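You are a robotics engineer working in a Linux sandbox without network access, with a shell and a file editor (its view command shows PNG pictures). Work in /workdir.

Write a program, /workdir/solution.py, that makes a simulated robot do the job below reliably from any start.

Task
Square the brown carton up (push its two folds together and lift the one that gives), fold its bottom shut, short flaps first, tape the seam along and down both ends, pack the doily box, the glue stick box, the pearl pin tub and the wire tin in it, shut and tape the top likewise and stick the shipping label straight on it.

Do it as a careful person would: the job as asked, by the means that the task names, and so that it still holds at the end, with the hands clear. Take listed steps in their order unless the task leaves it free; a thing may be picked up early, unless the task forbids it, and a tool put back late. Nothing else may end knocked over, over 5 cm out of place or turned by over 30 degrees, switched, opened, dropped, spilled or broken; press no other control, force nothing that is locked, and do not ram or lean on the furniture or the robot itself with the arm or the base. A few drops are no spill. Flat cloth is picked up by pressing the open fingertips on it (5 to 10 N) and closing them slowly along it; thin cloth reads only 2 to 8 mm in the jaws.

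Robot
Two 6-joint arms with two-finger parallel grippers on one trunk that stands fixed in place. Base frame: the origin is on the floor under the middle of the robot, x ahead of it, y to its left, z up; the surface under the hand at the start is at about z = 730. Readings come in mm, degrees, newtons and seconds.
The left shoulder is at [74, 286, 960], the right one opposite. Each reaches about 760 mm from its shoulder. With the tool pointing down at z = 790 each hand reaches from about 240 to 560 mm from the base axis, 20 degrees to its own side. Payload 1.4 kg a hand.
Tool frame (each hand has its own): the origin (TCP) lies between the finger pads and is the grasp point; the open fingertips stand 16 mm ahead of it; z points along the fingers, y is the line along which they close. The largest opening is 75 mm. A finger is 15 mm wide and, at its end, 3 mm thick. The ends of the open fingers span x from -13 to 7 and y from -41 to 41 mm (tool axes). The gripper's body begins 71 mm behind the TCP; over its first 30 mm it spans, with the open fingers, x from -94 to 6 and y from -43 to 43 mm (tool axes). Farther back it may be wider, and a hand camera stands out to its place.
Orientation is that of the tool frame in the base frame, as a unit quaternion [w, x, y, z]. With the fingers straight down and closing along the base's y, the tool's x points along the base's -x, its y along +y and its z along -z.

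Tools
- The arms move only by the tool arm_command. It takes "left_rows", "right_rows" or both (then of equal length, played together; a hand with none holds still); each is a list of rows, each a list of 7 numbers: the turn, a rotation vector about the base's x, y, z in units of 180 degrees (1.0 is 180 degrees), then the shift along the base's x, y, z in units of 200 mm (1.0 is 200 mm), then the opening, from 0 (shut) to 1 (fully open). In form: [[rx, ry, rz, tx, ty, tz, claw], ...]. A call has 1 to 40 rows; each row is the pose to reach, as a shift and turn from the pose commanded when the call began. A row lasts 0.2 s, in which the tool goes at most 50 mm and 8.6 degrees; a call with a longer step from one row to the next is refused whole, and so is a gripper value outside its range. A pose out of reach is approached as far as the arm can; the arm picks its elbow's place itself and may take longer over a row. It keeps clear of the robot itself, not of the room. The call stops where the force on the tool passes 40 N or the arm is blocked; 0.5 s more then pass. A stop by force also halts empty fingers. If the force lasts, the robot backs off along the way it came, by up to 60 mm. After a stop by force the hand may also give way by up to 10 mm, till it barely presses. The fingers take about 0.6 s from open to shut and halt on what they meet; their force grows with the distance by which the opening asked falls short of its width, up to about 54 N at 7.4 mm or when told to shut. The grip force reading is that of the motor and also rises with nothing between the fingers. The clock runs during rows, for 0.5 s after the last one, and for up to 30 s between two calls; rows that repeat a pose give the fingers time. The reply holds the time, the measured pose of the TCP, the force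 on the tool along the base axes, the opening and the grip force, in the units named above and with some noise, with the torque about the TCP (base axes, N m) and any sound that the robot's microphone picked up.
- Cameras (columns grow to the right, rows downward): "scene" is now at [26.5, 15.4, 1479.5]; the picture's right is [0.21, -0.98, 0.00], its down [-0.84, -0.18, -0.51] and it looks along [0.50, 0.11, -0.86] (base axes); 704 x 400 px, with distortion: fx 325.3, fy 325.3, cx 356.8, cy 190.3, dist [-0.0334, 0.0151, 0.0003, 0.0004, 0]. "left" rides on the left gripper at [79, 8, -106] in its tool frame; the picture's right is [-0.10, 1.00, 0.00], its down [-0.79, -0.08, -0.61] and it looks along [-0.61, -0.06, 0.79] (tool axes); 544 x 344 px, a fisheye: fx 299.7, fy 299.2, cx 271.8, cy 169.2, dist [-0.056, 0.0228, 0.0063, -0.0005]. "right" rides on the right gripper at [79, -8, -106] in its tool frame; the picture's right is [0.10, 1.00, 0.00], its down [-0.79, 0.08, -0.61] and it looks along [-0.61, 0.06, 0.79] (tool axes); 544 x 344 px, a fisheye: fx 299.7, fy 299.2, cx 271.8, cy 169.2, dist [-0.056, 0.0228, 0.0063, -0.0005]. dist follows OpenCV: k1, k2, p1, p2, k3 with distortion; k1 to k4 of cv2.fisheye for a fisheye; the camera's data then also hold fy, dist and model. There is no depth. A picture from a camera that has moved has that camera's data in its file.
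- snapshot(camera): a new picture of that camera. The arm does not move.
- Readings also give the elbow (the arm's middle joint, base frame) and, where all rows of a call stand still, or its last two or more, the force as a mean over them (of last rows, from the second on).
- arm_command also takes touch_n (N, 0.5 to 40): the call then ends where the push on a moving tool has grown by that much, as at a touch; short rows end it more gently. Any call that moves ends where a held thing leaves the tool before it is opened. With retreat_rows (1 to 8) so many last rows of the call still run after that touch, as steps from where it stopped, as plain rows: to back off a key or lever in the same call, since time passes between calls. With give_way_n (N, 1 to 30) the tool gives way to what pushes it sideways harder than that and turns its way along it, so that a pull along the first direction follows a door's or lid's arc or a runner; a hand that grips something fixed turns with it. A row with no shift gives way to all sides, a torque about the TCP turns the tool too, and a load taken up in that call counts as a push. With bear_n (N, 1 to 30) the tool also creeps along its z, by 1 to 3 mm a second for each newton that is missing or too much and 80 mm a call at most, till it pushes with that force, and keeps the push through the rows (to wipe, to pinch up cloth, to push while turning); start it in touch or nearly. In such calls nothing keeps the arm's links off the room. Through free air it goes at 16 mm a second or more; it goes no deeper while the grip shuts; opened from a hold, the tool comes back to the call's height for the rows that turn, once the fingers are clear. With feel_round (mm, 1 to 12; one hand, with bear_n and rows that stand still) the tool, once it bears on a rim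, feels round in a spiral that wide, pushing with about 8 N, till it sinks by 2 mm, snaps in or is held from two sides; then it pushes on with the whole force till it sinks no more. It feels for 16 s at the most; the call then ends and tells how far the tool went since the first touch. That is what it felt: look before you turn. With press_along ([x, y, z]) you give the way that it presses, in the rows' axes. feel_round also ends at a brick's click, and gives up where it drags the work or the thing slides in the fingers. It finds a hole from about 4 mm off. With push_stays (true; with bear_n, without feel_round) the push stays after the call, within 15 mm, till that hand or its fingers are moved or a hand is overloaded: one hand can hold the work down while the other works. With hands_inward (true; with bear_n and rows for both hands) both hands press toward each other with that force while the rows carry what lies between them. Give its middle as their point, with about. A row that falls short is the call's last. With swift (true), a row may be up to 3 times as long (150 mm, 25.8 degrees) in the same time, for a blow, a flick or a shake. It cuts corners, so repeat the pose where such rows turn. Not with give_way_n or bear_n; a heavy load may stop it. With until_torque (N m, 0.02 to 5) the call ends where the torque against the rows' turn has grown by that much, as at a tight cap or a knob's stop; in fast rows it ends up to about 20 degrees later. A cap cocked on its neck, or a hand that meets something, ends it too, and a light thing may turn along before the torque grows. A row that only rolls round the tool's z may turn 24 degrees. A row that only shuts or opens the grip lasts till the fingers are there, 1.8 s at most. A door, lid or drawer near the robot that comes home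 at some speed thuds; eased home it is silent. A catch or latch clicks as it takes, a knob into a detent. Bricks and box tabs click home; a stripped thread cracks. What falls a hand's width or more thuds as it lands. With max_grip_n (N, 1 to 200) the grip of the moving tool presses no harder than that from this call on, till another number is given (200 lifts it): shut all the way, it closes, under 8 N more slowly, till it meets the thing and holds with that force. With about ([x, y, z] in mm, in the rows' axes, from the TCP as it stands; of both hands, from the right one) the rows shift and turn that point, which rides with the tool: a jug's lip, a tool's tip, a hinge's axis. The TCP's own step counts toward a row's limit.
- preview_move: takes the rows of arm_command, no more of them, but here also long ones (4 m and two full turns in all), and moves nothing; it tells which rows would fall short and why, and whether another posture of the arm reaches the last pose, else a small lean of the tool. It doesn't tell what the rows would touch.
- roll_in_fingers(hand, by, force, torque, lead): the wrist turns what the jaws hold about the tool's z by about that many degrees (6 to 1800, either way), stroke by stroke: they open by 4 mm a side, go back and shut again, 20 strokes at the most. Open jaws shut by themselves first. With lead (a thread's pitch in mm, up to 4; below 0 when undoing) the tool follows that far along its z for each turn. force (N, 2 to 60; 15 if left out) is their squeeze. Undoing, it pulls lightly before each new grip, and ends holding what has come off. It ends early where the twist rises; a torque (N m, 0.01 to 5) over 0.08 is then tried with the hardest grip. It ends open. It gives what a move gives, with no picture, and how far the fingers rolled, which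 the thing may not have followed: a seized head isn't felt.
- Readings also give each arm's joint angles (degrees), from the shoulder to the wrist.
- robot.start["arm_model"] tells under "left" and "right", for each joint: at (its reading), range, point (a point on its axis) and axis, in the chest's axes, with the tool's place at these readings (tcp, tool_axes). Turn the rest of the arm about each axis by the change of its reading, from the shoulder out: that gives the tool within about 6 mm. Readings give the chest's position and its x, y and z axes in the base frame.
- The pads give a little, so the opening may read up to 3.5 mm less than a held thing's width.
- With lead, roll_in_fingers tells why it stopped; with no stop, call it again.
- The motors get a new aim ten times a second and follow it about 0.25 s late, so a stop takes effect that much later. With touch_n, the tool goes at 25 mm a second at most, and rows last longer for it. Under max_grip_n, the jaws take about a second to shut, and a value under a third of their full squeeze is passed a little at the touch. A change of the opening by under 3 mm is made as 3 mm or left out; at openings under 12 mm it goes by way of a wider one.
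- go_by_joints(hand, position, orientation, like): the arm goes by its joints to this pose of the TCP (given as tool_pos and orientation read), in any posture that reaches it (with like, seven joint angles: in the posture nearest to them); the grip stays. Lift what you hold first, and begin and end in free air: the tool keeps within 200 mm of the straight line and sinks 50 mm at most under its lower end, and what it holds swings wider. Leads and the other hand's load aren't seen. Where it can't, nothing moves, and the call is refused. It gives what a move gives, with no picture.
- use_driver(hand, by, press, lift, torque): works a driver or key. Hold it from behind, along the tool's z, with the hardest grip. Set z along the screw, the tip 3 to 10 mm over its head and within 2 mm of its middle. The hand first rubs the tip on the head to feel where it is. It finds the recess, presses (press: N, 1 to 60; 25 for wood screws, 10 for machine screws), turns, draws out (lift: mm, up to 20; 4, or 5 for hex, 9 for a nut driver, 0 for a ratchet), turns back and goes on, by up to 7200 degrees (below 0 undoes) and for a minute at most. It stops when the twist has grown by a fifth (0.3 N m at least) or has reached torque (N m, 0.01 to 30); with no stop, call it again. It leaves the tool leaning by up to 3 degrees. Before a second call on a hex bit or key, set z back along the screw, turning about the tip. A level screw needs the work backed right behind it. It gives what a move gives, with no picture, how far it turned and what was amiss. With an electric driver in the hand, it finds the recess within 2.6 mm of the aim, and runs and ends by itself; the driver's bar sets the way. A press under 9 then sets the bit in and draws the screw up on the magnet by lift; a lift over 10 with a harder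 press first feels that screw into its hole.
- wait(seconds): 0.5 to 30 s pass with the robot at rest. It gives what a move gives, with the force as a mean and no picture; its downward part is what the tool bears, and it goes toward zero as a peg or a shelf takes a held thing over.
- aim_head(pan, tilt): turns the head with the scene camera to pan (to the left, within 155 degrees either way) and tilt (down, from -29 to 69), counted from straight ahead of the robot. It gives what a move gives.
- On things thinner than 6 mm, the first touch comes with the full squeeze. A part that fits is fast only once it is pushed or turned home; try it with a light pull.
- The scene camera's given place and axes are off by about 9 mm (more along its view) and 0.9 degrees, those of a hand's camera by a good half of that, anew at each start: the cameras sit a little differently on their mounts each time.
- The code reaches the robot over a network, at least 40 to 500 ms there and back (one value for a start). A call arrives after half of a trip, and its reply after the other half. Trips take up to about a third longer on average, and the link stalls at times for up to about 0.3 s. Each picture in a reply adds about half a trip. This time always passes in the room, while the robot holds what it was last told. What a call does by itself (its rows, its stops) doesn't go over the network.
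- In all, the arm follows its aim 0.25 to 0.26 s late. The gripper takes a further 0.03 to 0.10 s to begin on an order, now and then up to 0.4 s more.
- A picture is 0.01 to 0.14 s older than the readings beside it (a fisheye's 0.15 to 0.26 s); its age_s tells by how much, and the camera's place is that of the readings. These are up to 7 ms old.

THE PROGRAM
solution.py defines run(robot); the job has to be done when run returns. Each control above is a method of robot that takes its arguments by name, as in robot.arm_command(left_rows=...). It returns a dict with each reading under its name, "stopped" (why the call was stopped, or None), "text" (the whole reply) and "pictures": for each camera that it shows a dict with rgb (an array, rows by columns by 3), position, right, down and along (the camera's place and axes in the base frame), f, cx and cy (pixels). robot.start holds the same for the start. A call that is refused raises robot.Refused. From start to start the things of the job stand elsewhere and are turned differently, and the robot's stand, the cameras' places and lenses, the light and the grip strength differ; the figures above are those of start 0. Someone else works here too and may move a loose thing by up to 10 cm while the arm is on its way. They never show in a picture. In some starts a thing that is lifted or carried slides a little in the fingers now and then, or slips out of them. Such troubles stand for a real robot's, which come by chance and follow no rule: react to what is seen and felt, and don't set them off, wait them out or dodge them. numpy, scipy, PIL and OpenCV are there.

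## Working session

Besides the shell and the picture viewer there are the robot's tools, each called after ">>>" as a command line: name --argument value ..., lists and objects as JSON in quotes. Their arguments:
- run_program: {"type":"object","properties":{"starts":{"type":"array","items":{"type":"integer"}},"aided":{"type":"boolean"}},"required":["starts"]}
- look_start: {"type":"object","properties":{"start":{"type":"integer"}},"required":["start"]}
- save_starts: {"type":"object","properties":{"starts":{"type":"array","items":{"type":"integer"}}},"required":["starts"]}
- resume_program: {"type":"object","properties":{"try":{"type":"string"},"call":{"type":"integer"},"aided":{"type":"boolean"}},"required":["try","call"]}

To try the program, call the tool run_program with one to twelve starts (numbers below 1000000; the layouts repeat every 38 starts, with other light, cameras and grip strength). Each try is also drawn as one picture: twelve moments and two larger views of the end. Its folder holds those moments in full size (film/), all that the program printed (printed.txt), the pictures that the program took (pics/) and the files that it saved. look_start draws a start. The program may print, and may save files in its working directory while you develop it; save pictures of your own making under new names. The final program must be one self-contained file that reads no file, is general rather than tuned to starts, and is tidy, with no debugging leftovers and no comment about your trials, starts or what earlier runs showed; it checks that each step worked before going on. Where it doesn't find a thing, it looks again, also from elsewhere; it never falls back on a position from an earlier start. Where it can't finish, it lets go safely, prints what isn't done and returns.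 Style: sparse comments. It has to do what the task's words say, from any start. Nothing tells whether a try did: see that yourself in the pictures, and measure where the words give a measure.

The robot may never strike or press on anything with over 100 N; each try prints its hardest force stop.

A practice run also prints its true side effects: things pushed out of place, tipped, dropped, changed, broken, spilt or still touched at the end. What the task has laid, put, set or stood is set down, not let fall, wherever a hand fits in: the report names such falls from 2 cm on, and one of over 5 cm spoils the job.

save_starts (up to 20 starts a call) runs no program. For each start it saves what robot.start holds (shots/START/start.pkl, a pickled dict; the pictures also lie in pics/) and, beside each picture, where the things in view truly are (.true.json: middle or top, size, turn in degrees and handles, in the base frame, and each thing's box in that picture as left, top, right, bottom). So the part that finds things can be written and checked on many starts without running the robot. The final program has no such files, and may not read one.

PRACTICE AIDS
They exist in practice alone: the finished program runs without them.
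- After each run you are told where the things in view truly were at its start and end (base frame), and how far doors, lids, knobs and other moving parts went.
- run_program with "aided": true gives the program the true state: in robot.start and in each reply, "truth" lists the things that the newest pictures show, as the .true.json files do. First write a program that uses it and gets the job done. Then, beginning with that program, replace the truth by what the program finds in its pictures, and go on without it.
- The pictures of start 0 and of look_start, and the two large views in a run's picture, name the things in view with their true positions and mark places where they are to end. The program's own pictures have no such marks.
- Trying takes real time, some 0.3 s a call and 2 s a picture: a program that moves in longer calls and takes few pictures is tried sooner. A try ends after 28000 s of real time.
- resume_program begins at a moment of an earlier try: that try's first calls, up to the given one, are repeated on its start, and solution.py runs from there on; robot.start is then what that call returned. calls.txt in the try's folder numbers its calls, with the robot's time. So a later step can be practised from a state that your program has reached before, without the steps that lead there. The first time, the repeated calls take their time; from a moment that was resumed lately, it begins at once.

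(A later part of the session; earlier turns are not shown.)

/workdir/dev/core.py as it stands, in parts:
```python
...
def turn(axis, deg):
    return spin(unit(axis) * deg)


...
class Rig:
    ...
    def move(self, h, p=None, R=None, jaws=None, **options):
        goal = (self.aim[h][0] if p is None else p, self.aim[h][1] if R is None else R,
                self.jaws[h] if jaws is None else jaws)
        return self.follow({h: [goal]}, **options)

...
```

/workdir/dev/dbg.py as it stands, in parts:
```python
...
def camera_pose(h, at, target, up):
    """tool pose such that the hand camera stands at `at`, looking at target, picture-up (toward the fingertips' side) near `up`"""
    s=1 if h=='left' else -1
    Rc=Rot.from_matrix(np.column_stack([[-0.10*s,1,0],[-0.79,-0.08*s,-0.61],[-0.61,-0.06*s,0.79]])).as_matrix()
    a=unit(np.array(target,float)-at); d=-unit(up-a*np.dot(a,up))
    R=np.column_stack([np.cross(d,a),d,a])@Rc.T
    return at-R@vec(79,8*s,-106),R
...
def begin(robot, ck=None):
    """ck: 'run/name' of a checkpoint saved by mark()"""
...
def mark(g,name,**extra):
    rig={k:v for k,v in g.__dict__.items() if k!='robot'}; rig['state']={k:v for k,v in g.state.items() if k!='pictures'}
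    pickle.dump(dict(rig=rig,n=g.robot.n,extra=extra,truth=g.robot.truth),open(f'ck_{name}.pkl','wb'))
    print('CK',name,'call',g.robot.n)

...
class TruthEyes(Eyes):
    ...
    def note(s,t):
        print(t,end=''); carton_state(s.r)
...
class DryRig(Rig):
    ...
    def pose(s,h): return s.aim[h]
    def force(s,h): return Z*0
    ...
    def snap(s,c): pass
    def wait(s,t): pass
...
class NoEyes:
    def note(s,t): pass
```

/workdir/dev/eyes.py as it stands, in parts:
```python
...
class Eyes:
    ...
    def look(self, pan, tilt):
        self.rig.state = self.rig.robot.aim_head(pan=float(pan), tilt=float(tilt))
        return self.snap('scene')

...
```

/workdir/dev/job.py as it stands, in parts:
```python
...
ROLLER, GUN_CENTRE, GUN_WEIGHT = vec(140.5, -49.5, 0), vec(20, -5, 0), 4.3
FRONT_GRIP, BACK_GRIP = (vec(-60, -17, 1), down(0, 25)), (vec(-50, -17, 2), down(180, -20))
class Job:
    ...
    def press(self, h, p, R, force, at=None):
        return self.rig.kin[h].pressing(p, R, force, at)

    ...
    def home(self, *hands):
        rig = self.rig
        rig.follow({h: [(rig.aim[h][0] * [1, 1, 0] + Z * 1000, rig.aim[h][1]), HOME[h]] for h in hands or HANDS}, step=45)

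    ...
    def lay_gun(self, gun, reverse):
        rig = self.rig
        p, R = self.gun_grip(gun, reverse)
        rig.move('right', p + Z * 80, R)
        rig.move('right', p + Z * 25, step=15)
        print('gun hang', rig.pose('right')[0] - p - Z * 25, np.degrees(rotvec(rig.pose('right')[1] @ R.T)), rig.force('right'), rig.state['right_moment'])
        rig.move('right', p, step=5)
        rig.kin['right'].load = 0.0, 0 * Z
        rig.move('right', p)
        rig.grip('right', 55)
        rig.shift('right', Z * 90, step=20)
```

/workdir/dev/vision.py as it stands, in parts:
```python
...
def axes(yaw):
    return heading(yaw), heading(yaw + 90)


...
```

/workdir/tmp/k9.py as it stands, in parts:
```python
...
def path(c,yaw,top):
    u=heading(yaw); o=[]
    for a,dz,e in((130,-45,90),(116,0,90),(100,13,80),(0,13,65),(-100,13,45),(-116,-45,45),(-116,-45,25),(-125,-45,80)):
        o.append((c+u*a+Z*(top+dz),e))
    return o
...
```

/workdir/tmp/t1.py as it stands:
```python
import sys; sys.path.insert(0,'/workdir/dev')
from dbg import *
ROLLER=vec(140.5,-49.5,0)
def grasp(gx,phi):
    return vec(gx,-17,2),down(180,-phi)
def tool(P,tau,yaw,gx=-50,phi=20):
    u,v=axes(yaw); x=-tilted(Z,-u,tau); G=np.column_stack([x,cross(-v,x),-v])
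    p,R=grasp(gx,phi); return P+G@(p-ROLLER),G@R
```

View /workdir/tmp/a.png

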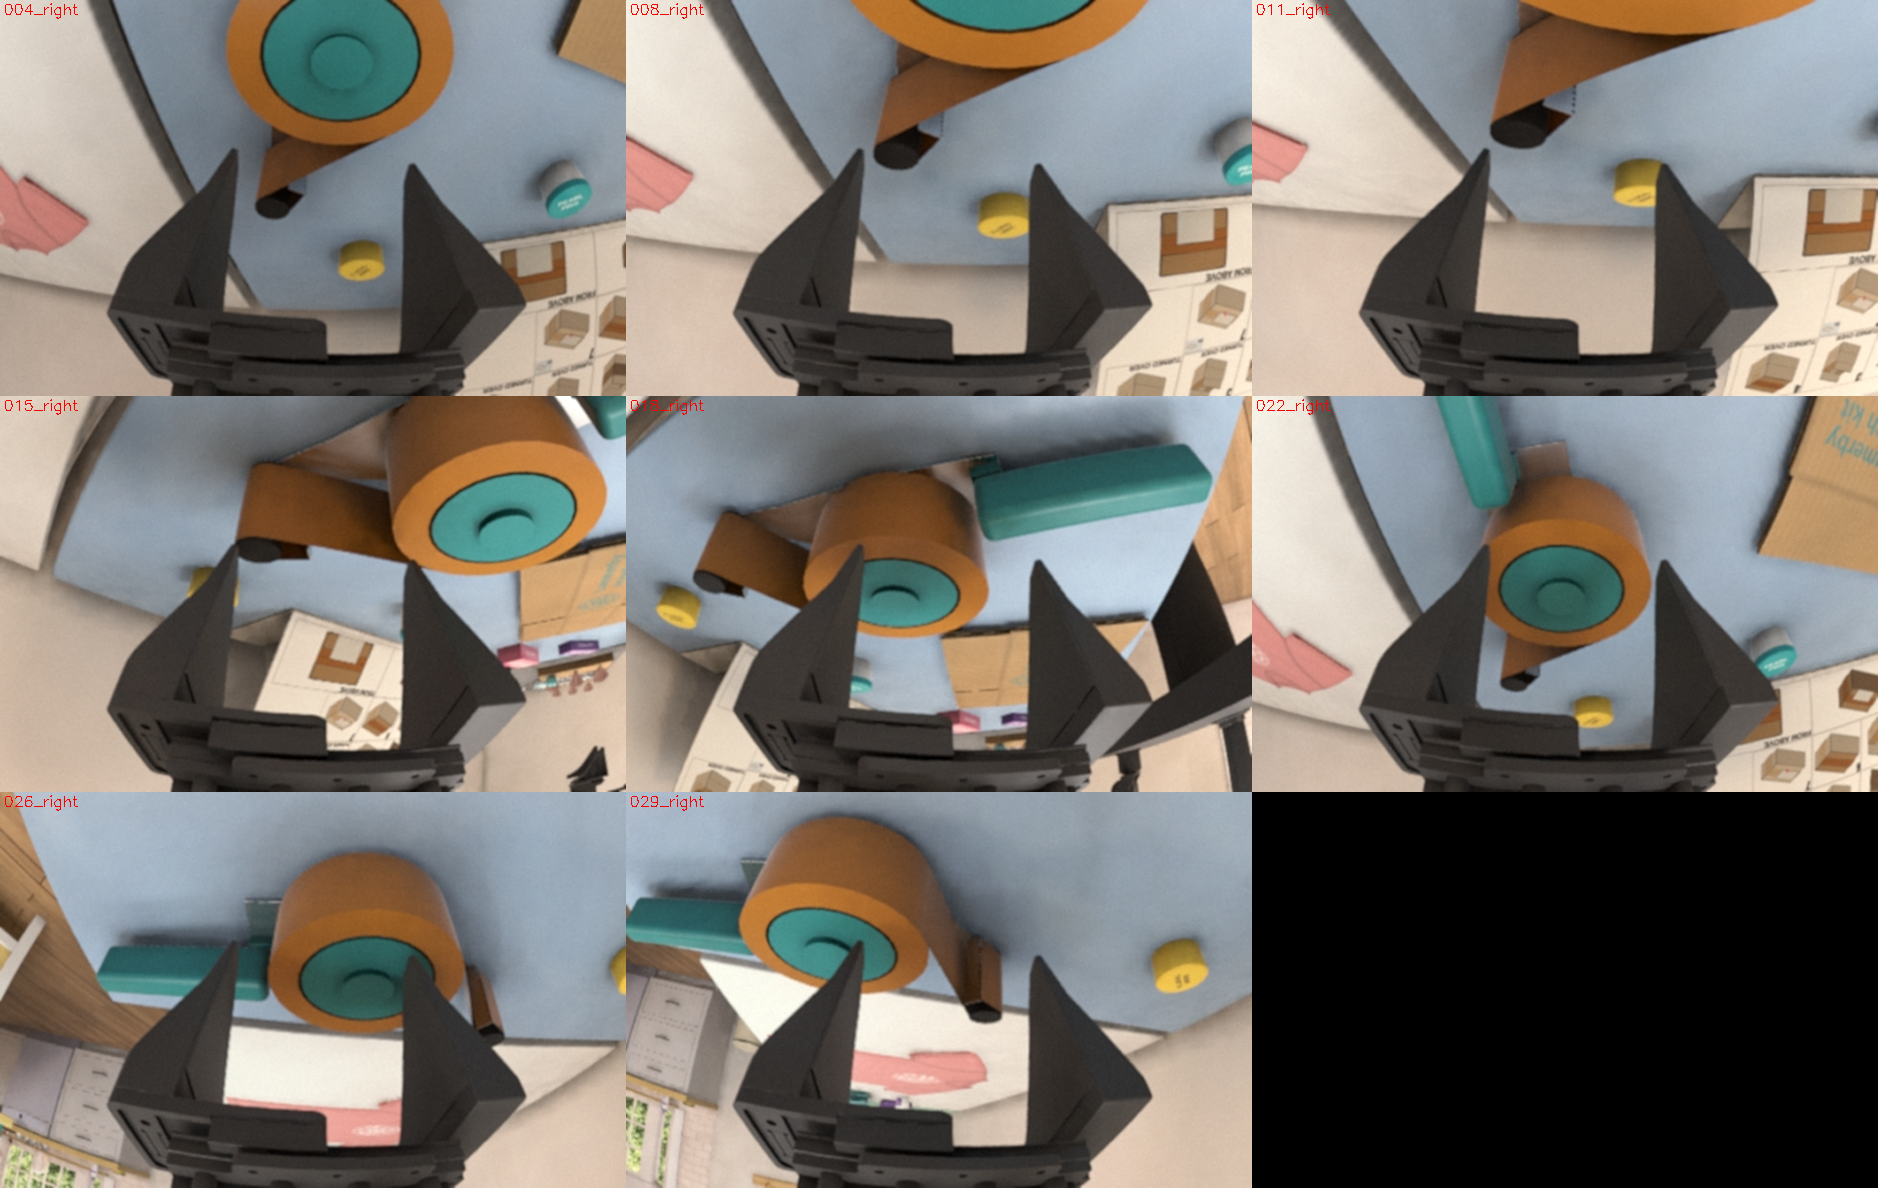

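```bash
cd /workdir; cat > solution.py <<'EOF'
import sys; sys.path.insert(0,'/workdir/dev'); sys.path.insert(0,'/workdir/tmp')
from dbg import *
from job import *
from t1 import tool
def run(robot):
    robot,g,ex=begin(robot,'057/up'); robot.quiet=2; robot.strict=True
    e=TruthEyes(g); j=Job(g,e)
    u,v=axes(-58); P=vec(440,-200,742+13-7)
    def roller():
        p,R=g.pose('right'); return p+R@BACK_GRIP[1].T@(ROLLER-BACK_GRIP[0])
    def rep(t,snap=True):
        g.wait(1); d=roller()-P; F=g.force('right'); R=g.pose('right')[1]@BACK_GRIP[1].T
        print(t,'roller uvz',vec(d@u,d@v,d[2]),'F',vec(F@u,F@v,F[2]),'Mv',round(np.dot(g.state['right_moment'],v),2),'axis dip',round(math.degrees(R[2,2]),1),g.state['text'][-0:0],[ (k,g.state[k]) for k in g.state if 'sound' in k or 'hear' in k])
        if snap: g.snap('left'); e.note('')
    def go(Q,tau,F=0,dip=0):
        p,R=tool(Q,tau,-58); T=turn(u,dip); p,R=Q+T@(p-Q),T@R
        g.move('right',*j.press('right',p,R,-Z*F,Q),step=8)
    try:
        g.move('left',*camera_pose('left',vec(430,50,810),P+Z*90,-Z),75)
        go(P+Z*15,20); rep('near',False)
        go(P,20,10,3); rep('pressed')
        for s in (20,50,90):
            go(P-u*s,20,10,3); rep(s)
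        mark(g,'drawn')
        for s,z in ((95,15),(100,40),(100,80)):
            go(P-u*s+Z*z,20); rep(('up',z))
        j.home('left'); g.move('right',*tool(vec(300,-150,900),20,-58)); e.look(-20,55)
        g.move('right',*tool(vec(400,-400,900),20,-88)); e.look(-20,55)
    except Halt: g.snap('scene')
EOF
```

```text
(no output)
```

>>> resume_program --try "runs/057_start2" --call 84 --aided true

```text
start 2: the program ran to its end; ended at 162 s after 38 calls; force stops 0; side effects: kit tape gun is still touched; picture: runs/059_start2/film.png
truly, at the start (base frame, mm): brown carton middle [386.0, 0.0, 732.0], turned -88.0 degrees; doily box middle [496.0, 194.0, 746.0], turned -64.0 degrees; brown carton inside top [347.0, -1.0, 803.0], turned -88.0 degrees; glue stick box middle [346.0, 247.0, 741.0], turned -36.0 degrees; pearl pin tub middle [630.0, -142.0, 747.0], turned 127.0 degrees; wire tin middle [788.0, -315.0, 743.0], turned 159.0 degrees; shipping label middle [539.0, 330.0, 805.0], turned -91.0 degrees; doily ruffle middle [202.0, 558.0, 769.0], turned -16.0 degrees; doily ruffle middle [285.0, 574.0, 769.0], turned 31.0 degrees; doily ruffle middle [186.0, 643.0, 769.0], turned -157.0 degrees; doily ruffle middle [268.0, 659.0, 769.0], turned -110.0 degrees; ribbon bow middle [390.0, 595.0, 762.0], turned 101.0 degrees; teal tape gun middle [497.0, -400.0, 759.0], turned 16.0 degrees; pick board middle [277.0, 617.0, 743.0], turned -79.0 degrees; doily ruffle middle [351.0, 675.0, 769.0], turned -63.0 degrees; brown carton right bottom flap middle [315.0, -173.0, 734.0], turned to -0.0 degrees (shut 90.0, open 0.0)
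truly, at the end (base frame, mm): doily box middle [496.0, 194.0, 746.0], turned -64.0 degrees; brown carton inside top [347.0, -1.0, 803.0], turned -88.0 degrees; glue stick box middle [346.0, 247.0, 741.0], turned -36.0 degrees; pearl pin tub middle [630.0, -142.0, 747.0], turned 127.0 degrees; wire tin middle [788.0, -315.0, 743.0], turned 159.0 degrees; shipping label middle [539.0, 330.0, 805.0], turned -91.0 degrees; teal tape gun middle [397.0, -397.0, 1051.0], turned -85.0 degrees; doily ruffle middle [285.0, 574.0, 769.0], turned 31.0 degrees; ribbon bow middle [390.0, 595.0, 762.0], turned 101.0 degrees; pick board middle [277.0, 617.0, 743.0], turned -79.0 degrees; label feeder middle [565.0, 330.0, 767.0], turned -91.0 degrees; brown carton right top flap middle [469.0, -167.0, 734.0], turned to 0.1 degrees (shut 90.0, open 0.0); brown carton back wall middle [391.0, -140.0, 741.0], turned to 178.0 degrees (shut 90.0, open 0.0); brown carton back bottom flap middle [310.0, -143.0, 741.0], turned to 0.0 degrees (shut 90.0, open 0.0); brown carton back top flap middle [472.0, -137.0, 741.0], turned to 0.0 degrees (shut 90.0, open 0.0); brown carton left bottom flap middle [308.0, 27.0, 738.0], turned to 0.0 degrees (shut 90.0, open 0.0)
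truly, parts that move: brown carton right bottom flap turns from 90 (shut) to 0 (open) degrees: -0 at the start, -0 to -0 on the way, -0 at the end; brown carton back wall turns from 90 (shut) to 0 (open) degrees: 178 at the start, 178 to 178 on the way, 178 at the end; brown carton back top flap turns from 90 (shut) to 0 (open) degrees: 0 at the start, 0 to 0 on the way, 0 at the end; brown carton back bottom flap turns from 90 (shut) to 0 (open) degrees: 0 at the start, 0 to 0 on the way, 0 at the end; brown carton front top flap turns from 90 (shut) to 0 (open) degrees: 0 at the start, 0 to 0 on the way, -0 at the end; brown carton left wall turns from 90 (shut) to 0 (open) degrees: 2 at the start, 2 to 2 on the way, 2 at the end; brown carton left top flap turns from 90 (shut) to 0 (open) degrees: 0 at the start, 0 to 0 on the way, 0 at the end; brown carton front bottom flap turns from 90 (shut) to 0 (open) degrees: 0 at the start, 0 to 0 on the way, -0 at the end
near roller uvz [-2.  -1.  14.7] F [ 0.  -0.4 -3.2] Mv 0.19 axis dip 0.3  []
pressed roller uvz [-2.  -2.8 -2.9] F [-0.5 -0.3  7.4] Mv -0.12 axis dip -2.6  []
   T c[386, 0, 735] y-88 t2 lw=2
20 roller uvz [-12.   -4.2  -2.6] F [ 0.4 -0.   6.4] Mv -0.36 axis dip -2.3  []
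   T c[386, 0, 735] y-88 t2 lw=2
50 roller uvz [-38.9  -4.8  -1.3] F [1.1 0.1 4.4] Mv -0.38 axis dip -2.2  []
   T c[386, 0, 735] y-88 t2 lw=2
90 roller uvz [-73.3  -5.9   0.1] F [ 3.4 -0.3  5.2] Mv -0.45 axis dip -2.6  []
   T c[386, 0, 735] y-88 t2 lw=2
CK drawn call 103
('up', 15) roller uvz [-74.5 -20.2   6.7] F [ 4.9 -3.6 -6.5] Mv 0.1 axis dip 2.9  []
   T c[386, 0, 735] y-88 t2 lw=2
('up', 40) roller uvz [-76.9 -25.1  29. ] F [ 3.9 -1.9 -5.9] Mv 0.09 axis dip 4.0  []
   T c[386, 0, 735] y-88 t2 lw=2
('up', 80) roller uvz [-88.   -9.4  77.9] F [ 1.4 -0.5 -5.7] Mv 0.08 axis dip 1.1  []
   T c[386, 0, 735] y-88 t2 lw=2
```

```bash
cd /workdir; ls; ls dev tmp | head -100; wc -l dev/*.py; cat solution.py
```

```text
dev
pics
runs
shots
solution.py
start0
tmp
dev:
__pycache__
core.py
dbg.py
eyes.py
hm.py
job.py
montage.py
overlay.py
t_kin.py
t_views.py
truecam.py
vision.py

tmp:
__pycache__
a.png
c1.py
c2.py
c3.py
c4.py
c5.py
c6.py
c7.py
c8.py
cal.pkl
d1.py
fitarm.py
g1.py
k1.py
k10.py
k11.py
k12.py
k2.py
k3.py
k4.py
k5.py
k6.py
k7.py
k8.py
k9.py
m0.png
m1.png
m2.png
p1.py
poster.png
t1.py
t2.py
tab.png
  350 dev/core.py
  163 dev/dbg.py
   63 dev/eyes.py
   16 dev/hm.py
  219 dev/job.py
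   23 dev/montage.py
   24 dev/overlay.py
   15 dev/t_kin.py
    6 dev/t_views.py
   31 dev/truecam.py
  132 dev/vision.py
 1042 total
import sys; sys.path.insert(0,'/workdir/dev'); sys.path.insert(0,'/workdir/tmp')
from dbg import *
from job import *
from t1 import tool
def run(robot):
    robot,g,ex=begin(robot,'057/up'); robot.quiet=2; robot.strict=True
    e=TruthEyes(g); j=Job(g,e)
    u,v=axes(-58); P=vec(440,-200,742+13-7)
    def roller():
        p,R=g.pose('right'); return p+R@BACK_GRIP[1].T@(ROLLER-BACK_GRIP[0])
    def rep(t,snap=True):
        g.wait(1); d=roller()-P; F=g.force('right'); R=g.pose('right')[1]@BACK_GRIP[1].T
        print(t,'roller uvz',vec(d@u,d@v,d[2]),'F',vec(F@u,F@v,F[2]),'Mv',round(np.dot(g.state['right_moment'],v),2),'axis dip',round(math.degrees(R[2,2]),1),g.state['text'][-0:0],[ (k,g.state[k]) for k in g.state if 'sound' in k or 'hear' in k])
        if snap: g.snap('left'); e.note('')
    def go(Q,tau,F=0,dip=0):
        p,R=tool(Q,tau,-58); T=turn(u,dip); p,R=Q+T@(p-Q),T@R
        g.move('right',*j.press('right',p,R,-Z*F,Q),step=8)
    try:
        g.move('left',*camera_pose('left',vec(430,50,810),P+Z*90,-Z),75)
        go(P+Z*15,20); rep('near',False)
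        go(P,20,10,3); rep('pressed')
        for s in (20,50,90):
            go(P-u*s,20,10,3); rep(s)
        mark(g,'drawn')
        for s,z in ((95,15),(100,40),(100,80)):
            go(P-u*s+Z*z,20); rep(('up',z))
        j.home('left'); g.move('right',*tool(vec(300,-150,900),20,-58)); e.look(-20,55)
        g.move('right',*tool(vec(400,-400,900),20,-88)); e.look(-20,55)
    except Halt: g.snap('scene')
```

```bash
cd /workdir; cat dev/core.py
```

```text
import math
import re
import numpy as np
import cv2
from scipy.spatial.transform import Rotation as Rot

TABLE = 730.0
X, Y, Z = np.eye(3)
HANDS = ('left', 'right')
STIFFNESS = np.array([270.0, 310, 270, 15.5, 12.2, 9.3])  # N m per radian
FLEX = np.array([0, 0.12, 0.05, 0.5, 0.75, 1.0])  # degrees per N m that the motors don't read
WORKPLACE = np.array([380.0, -50, TABLE])


def vec(*a):
    return np.array(a, float)


def unit(v):
    return np.asarray(v, float) / np.linalg.norm(v)


def cross(a, b):
    return vec(a[1] * b[2] - a[2] * b[1], a[2] * b[0] - a[0] * b[2], a[0] * b[1] - a[1] * b[0])


def turn(axis, deg):
    return spin(unit(axis) * deg)


def rotvec(R):
    return Rot.from_matrix(R).as_rotvec()


def angle(R):
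    return math.degrees(np.linalg.norm(rotvec(R)))


def spin(degrees):
    return cv2.Rodrigues(np.radians(degrees))[0]


def heading(deg):
    return vec(math.cos(math.radians(deg)), math.sin(math.radians(deg)), 0)


def bearing(v):
    return math.degrees(math.atan2(v[1], v[0]))


def wrap(deg, period=360.0):
    return (deg + period / 2) % period - period / 2


def frame(z, y):
    """Tool axes with the fingers along z, closing as nearly as possible along y."""
    z = unit(z)
    y = unit(y - z * np.dot(y, z))
    return np.column_stack([cross(y, z), y, z])


def down(yaw=0.0, pitch=0.0, roll=0.0):
    """Fingers down, swung forward by pitch and to the left by roll, the whole turned by yaw."""
    return turn(Z, yaw) @ turn(Y, -pitch) @ turn(X, roll) @ np.diag([-1.0, 1.0, -1.0])


class Kinematics:
    """Closed-form joint angles of one arm, with the lengths taken from the robot's arm model."""

    def __init__(self, model, chest):
        pt = np.array(model['point']) + chest
        ax = np.array(model['axis'])
        tool = np.array(model['tool_axes'])
        self.sign = np.sign(ax[0][2])
        self.base = vec(pt[0][0], pt[0][1], pt[1][2])
        self.lead = np.linalg.norm((pt[1] - self.base)[:2])
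        self.upper = np.linalg.norm(pt[3] - pt[1])
        self.fore = np.linalg.norm(pt[4] - pt[3])
        wrist = pt[6] + ax[6] * np.dot(pt[5] - pt[6], ax[6])
        self.link = np.linalg.norm(wrist - pt[4])
        self.wrist = tool @ (wrist - np.array(model['tcp']) - chest)
        used = [0, 1, 3, 4, 5, 6]
        self.range = np.array(model['range'])[used]
        self.zero = np.zeros(6)
        self.zero = np.array(model['at'])[used] - self.solve(np.array(model['tcp']) + chest, tool.T)[0]
        self.error = np.zeros(12)  # joint offsets, then shift and turn of the arm's base
        self.load = 0.0, np.zeros(3)  # weight in the hand, and its place in the tool's frame

    def solve(self, p, R):
        """Joint angles and the places of shoulder, elbow, wrist pitch and wrist yaw; None if out of reach."""
        w = p + R @ self.wrist
        e = unit((w - self.base) * [1, 1, 0])
        n = cross(Z, e)
        z = R[:, 2]
        d = unit(z - n * np.dot(z, n))
        j4 = w - self.link * d
        s = self.base + self.lead * e
        r, h = np.dot(j4 - s, e), j4[2] - s[2]
        span = math.hypot(r, h)
        if not abs(self.upper - self.fore) + 1 < span < self.upper + self.fore:
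            return None, None
        up = math.atan2(h, r) + math.acos((self.upper ** 2 + span ** 2 - self.fore ** 2) / (2 * self.upper * span))
        elbow = s + self.upper * (math.cos(up) * e + math.sin(up) * Z)
        fore = math.atan2(j4[2] - elbow[2], np.dot(j4 - elbow, e))
        dip = math.atan2(d[2], np.dot(d, e))
        a5 = cross(d, n)
        q = np.degrees([self.sign * math.atan2(e[1], e[0]), -up, up - fore, fore - dip,
                        -self.sign * math.asin(np.dot(z, n)),
                        -self.sign * math.atan2(np.dot(a5, R[:, 1]), np.dot(a5, R[:, 0]))])
        return wrap(q + self.zero), np.array([s, elbow, j4, w])

    def forward(self, q):
        """Tool pose at these joint angles, with each joint's axis and a point on it."""
        q = q - self.zero
        e = heading(self.sign * q[0])
        n = cross(Z, e)
        s = self.base + self.lead * e
        elbow = s + self.upper * turn(n, q[1]) @ e
        j4 = elbow + self.fore * turn(n, q[1] + q[2]) @ e
        d = turn(n, q[1] + q[2] + q[3]) @ e
        w = j4 + self.link * d
        a5 = cross(d, n)
        z = turn(a5, -self.sign * q[4]) @ d
        x = turn(z, self.sign * q[5]) @ a5
        R = np.column_stack([x, cross(z, x), z])
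        axes = np.array([self.sign * Z, n, n, n, -self.sign * a5, self.sign * z])
        return w - R @ self.wrist, R, axes, np.array([self.base, s, elbow, j4, w, w])

    def levers(self, q, at):
        """Motion of a point on the tool for each joint's turn (mm per radian)."""
        _, _, axes, points = self.forward(q)
        return np.cross(axes, at - points)

    def torque(self, q, weight, at):
        p, R = self.forward(q)[:2]
        return self.levers(q, p + R @ at) @ Z * -weight / 1000

    def droop(self, q):
        return FLEX * (self.torque(q, 8.0, vec(-25, 0, -95)) + self.torque(q, *self.load))

    def true(self, p, R, error=None):
        """Where the tool is when the motors read this pose."""
        error = self.error if error is None else error
        q = self.solve(p, R)[0]
        if q is not None:
            p, R = self.forward(q + self.droop(q) + error[:6])[:2]
        T = spin(error[9:])
        return WORKPLACE + T @ (p - WORKPLACE) + error[6:9], T @ R

    def read(self, p, R):
        """What the motors have to be told for the tool to come to this pose."""
        T = spin(self.error[9:]).T
        p, R = WORKPLACE + T @ (p - WORKPLACE - self.error[6:9]), T @ R
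        q = self.solve(p, R)[0]
        if q is None:
            return p, R
        q = q - self.error[:6]
        return self.forward(q - self.droop(q) - np.degrees(self.torque(q, *self.load) / STIFFNESS))[:2]

    def pressing(self, p, R, force, at=None):
        """The pose to command so that the soft joints push with this force while the tool is at (p, R)."""
        q = self.solve(p, R)[0]
        if q is None:
            return p, R
        torque = self.levers(q, p if at is None else at) @ force / 1000
        return self.forward(q + np.degrees(torque / STIFFNESS))[:2]

    def margin(self, p, R):
        """Degrees left to the nearest joint stop (negative: not reachable)."""
        q = self.solve(*self.read(p, R))[0]
        if q is None:
            return -99.0
        return float(np.minimum(q - self.range[:, 0], self.range[:, 1] - q).min())


class Camera:
    """A picture with its lens and its pose (columns of R: right, down, along)."""

    def __init__(self, pic, name=None):
        self.name = name
        self.rgb = np.asarray(pic['rgb'])
        self.p = np.array(pic['position'], float)
        self.R = Rot.from_matrix(np.column_stack([pic['right'], pic['down'], pic['along']])).as_matrix()
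        self.given = self.p, self.R
        self.K = np.array([[pic['f'], 0, pic['cx']], [0, pic.get('fy', pic['f']), pic['cy']], [0, 0, 1.0]])
        self.dist = np.array(pic.get('dist', np.zeros(5)), float)
        self.fisheye = pic.get('model') == 'fisheye'

    def project(self, pts):
        pts = np.asarray(pts, float)
        c = (pts.reshape(-1, 3) - self.p) @ self.R
        k = self.dist
        if self.fisheye:
            r = np.hypot(c[:, 0], c[:, 1]) + 1e-9
            t = np.minimum(np.arctan2(r, c[:, 2]), 1.5)
            xy = c[:, :2] * (t * np.polyval([k[3], k[2], k[1], k[0], 1], t * t) / r)[:, None]
        else:
            x, y = (c[:, :2] / np.maximum(c[:, 2:], 1.0)).T
            s = x * x + y * y
            g = 1 + k[0] * s + k[1] * s * s + k[4] * s ** 3
            xy = np.column_stack([x * g + 2 * k[2] * x * y + k[3] * (s + 2 * x * x),
                                  y * g + k[2] * (s + 2 * y * y) + 2 * k[3] * x * y])
        return (xy * self.K.diagonal()[:2] + self.K[:2, 2]).reshape(pts.shape[:-1] + (2,))

    def rays(self, px):
        px = np.asarray(px, float)
        if self.fisheye:
            xy = (px.reshape(-1, 2) - self.K[:2, 2]) / self.K.diagonal()[:2]
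            r = np.linalg.norm(xy, axis=1) + 1e-9
            t = r.copy()
            for _ in range(12):
                t = r / np.polyval([*self.dist[3::-1], 1], t * t)
            d = np.column_stack([xy * (np.sin(t) / r)[:, None], np.cos(t)])
        else:
            xy = cv2.undistortPoints(px.reshape(-1, 1, 2), self.K, self.dist).reshape(-1, 2)
            d = np.column_stack([xy, np.ones(len(xy))])
            d /= np.linalg.norm(d, axis=1)[:, None]
        return (d @ self.R.T).reshape(px.shape[:-1] + (3,))

    def on_plane(self, px, z):
        d = self.rays(px)
        return self.p + d * ((z - self.p[2]) / d[..., 2])[..., None]


def blend(a, b, t):
    return a[0] + (b[0] - a[0]) * t, Rot.from_rotvec(rotvec(b[1] @ a[1].T) * t).as_matrix() @ a[1]


def nearest(path, pose):
    """The pose on a path that is closest to the given one."""
    poses = [blend(a, b, t) for a, b in zip(path, path[1:]) for t in np.linspace(0, 1, 21)]
    return min(poses, key=lambda q: np.sum((q[0] - pose[0]) ** 2) + angle(q[1] @ pose[1].T) ** 2)


class Rig:
    """Both arms, driven by absolute poses (p, R) with the opening in mm."""

    def __init__(self, robot):
        self.robot = robot
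        self.state = robot.start
        chest = np.array(robot.start['chest position'])
        self.kin = {h: Kinematics(robot.start['arm_model'][h], chest) for h in HANDS}
        self.order = {h: self.reading(h) for h in HANDS}
        self.aim = {h: self.pose(h) for h in HANDS}
        self.jaws = {h: 75.0 if self.opening(h) > 70 else self.opening(h) for h in HANDS}
        self.lens_error = {name: np.zeros(6) for name in ('scene', *HANDS)}
        self.mount = {}
        for h in HANDS:
            cam, (p, R) = Camera(robot.start['pictures'][h], h), self.reading(h)
            self.mount[h] = R.T @ (cam.p - p), R.T @ cam.R

    def reading(self, h):
        w, x, y, z = self.state[h + '_orientation']
        return np.array(self.state[h + '_tool_pos']), Rot.from_quat([x, y, z, w]).as_matrix()

    def pose(self, h):
        return self.kin[h].true(*self.reading(h))

    def opening(self, h):
        return self.state[h + '_opening']

    def force(self, h):
        return np.array(self.state.get(h + '_mean force', self.state[h + '_ft_force']))

    def snap(self, name):
        if name in HANDS:
            self.wait(0.5)
        cam = Camera(self.robot.snapshot(camera=name)['pictures'][name], name)
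        cam.p, cam.R = self.viewpoint(cam, self.lens_error[name])
        return cam

    def viewpoint(self, cam, lens_error, arm_error=None):
        """Where a picture was truly taken from."""
        p, R = cam.given
        if cam.name in HANDS:
            at, turned = self.mount[cam.name]
            p, R = self.kin[cam.name].true(p - R @ turned.T @ at, R @ turned.T, arm_error)
            p, R = p + R @ at, R @ turned
        return p + R @ lens_error[:3], R @ spin(lens_error[3:])

    def wait(self, seconds):
        self.state = self.robot.wait(seconds=seconds)

    def play(self, tracks, carrying=False, **options):
        """tracks: hand -> one (p, R, opening) a row. Returns why it ended early, or None."""
        count = len(next(iter(tracks.values())))
        first = stops = 0
        while first < count:
            rows, orders = {}, {}
            for h, track in tracks.items():
                p0, R0 = self.order[h]
                orders[h] = [(*self.kin[h].read(p, R), jaws) for p, R, jaws in track[first:first + 40]]
                if np.linalg.norm(orders[h][0][0] - p0) > 49 or angle(orders[h][0][1] @ R0.T) > 8.5:
                    orders[h][0] = (*blend((p0, R0), orders[h][0], 0.6), orders[h][0][2])
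                rows[h + '_rows'] = [[*map(float, rotvec(R @ R0.T) / math.pi), *map(float, (p - p0) / 200),
                                      float(np.clip(jaws / 75, 0, 1))] for p, R, jaws in orders[h]]
            self.state = self.robot.arm_command(**rows, **options)
            why = self.state['stopped']
            row = re.search(r'row (\d+)', why or '')
            played = min(int(row[1]), 40) if row else 40
            for h, track in tracks.items():
                done = [(*self.aim[h], self.jaws[h])] + track[first:first + played]
                told = [self.order[h]] + orders[h][:played]
                self.aim[h], self.jaws[h], self.order[h] = done[-1][:2], done[-1][2], told[-1][:2]
                if any(key.startswith(h + ' hand out of reach') for key in self.state):
                    self.aim[h], self.order[h] = self.pose(h), self.reading(h)
                    why = why or 'out of reach'
                elif why and 'now the measured one' in why and (h + ' hand' in why or len(tracks) == 1):
                    self.aim[h], self.order[h] = self.pose(h), self.reading(h)
                elif why:
                    self.aim[h], self.order[h] = nearest(done[-4:], self.pose(h)), nearest(told[-4:], self.reading(h))
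            if why and 'held thing left' in why and not carrying and stops < 6:
                rest = {h: track[min(first + played, count) - 1:] for h, track in tracks.items()}
                lead = self.rows_to({h: track[:1] for h, track in rest.items()}, 20.0, 6.0)
                tracks = {h: lead[h] + rest[h][1:] for h in rest}
                first, count, stops = 0, len(next(iter(tracks.values()))), stops + 1
            elif why:
                return why
            else:
                first += 40
        return None

    def rows_to(self, paths, step, spin):
        tracks = {h: [] for h in paths}
        last = {h: (*self.aim[h], self.jaws[h]) for h in paths}
        for points in zip(*paths.values()):
            goal = {h: (np.array(w[0], float), w[1], w[2] if len(w) > 2 else last[h][2]) for h, w in zip(paths, points)}
            n = max(max(np.linalg.norm(goal[h][0] - last[h][0]) / step, angle(goal[h][1] @ last[h][1].T) / spin)
                    for h in paths)
            n = max(1, math.ceil(n - 1e-6))
            for h in paths:
                tracks[h] += [(*blend(last[h], goal[h], k / n), last[h][2] + (goal[h][2] - last[h][2]) * k / n)
                              for k in range(1, n + 1)]
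            last = goal
        return tracks

    def follow(self, paths, step=30.0, spin=7.0, **options):
        """paths: hand -> waypoints (p, R[, opening]); the hands pass their waypoints together."""
        return self.play(self.rows_to(paths, step, spin), **options)

    def move(self, h, p=None, R=None, jaws=None, **options):
        goal = (self.aim[h][0] if p is None else p, self.aim[h][1] if R is None else R,
                self.jaws[h] if jaws is None else jaws)
        return self.follow({h: [goal]}, **options)

    def shift(self, h, by, **options):
        return self.move(h, self.aim[h][0] + by, **options)

    def grip(self, h, jaws, force=200):
        return self.play({h: [(*self.aim[h], jaws)] * 2}, max_grip_n=force)
```

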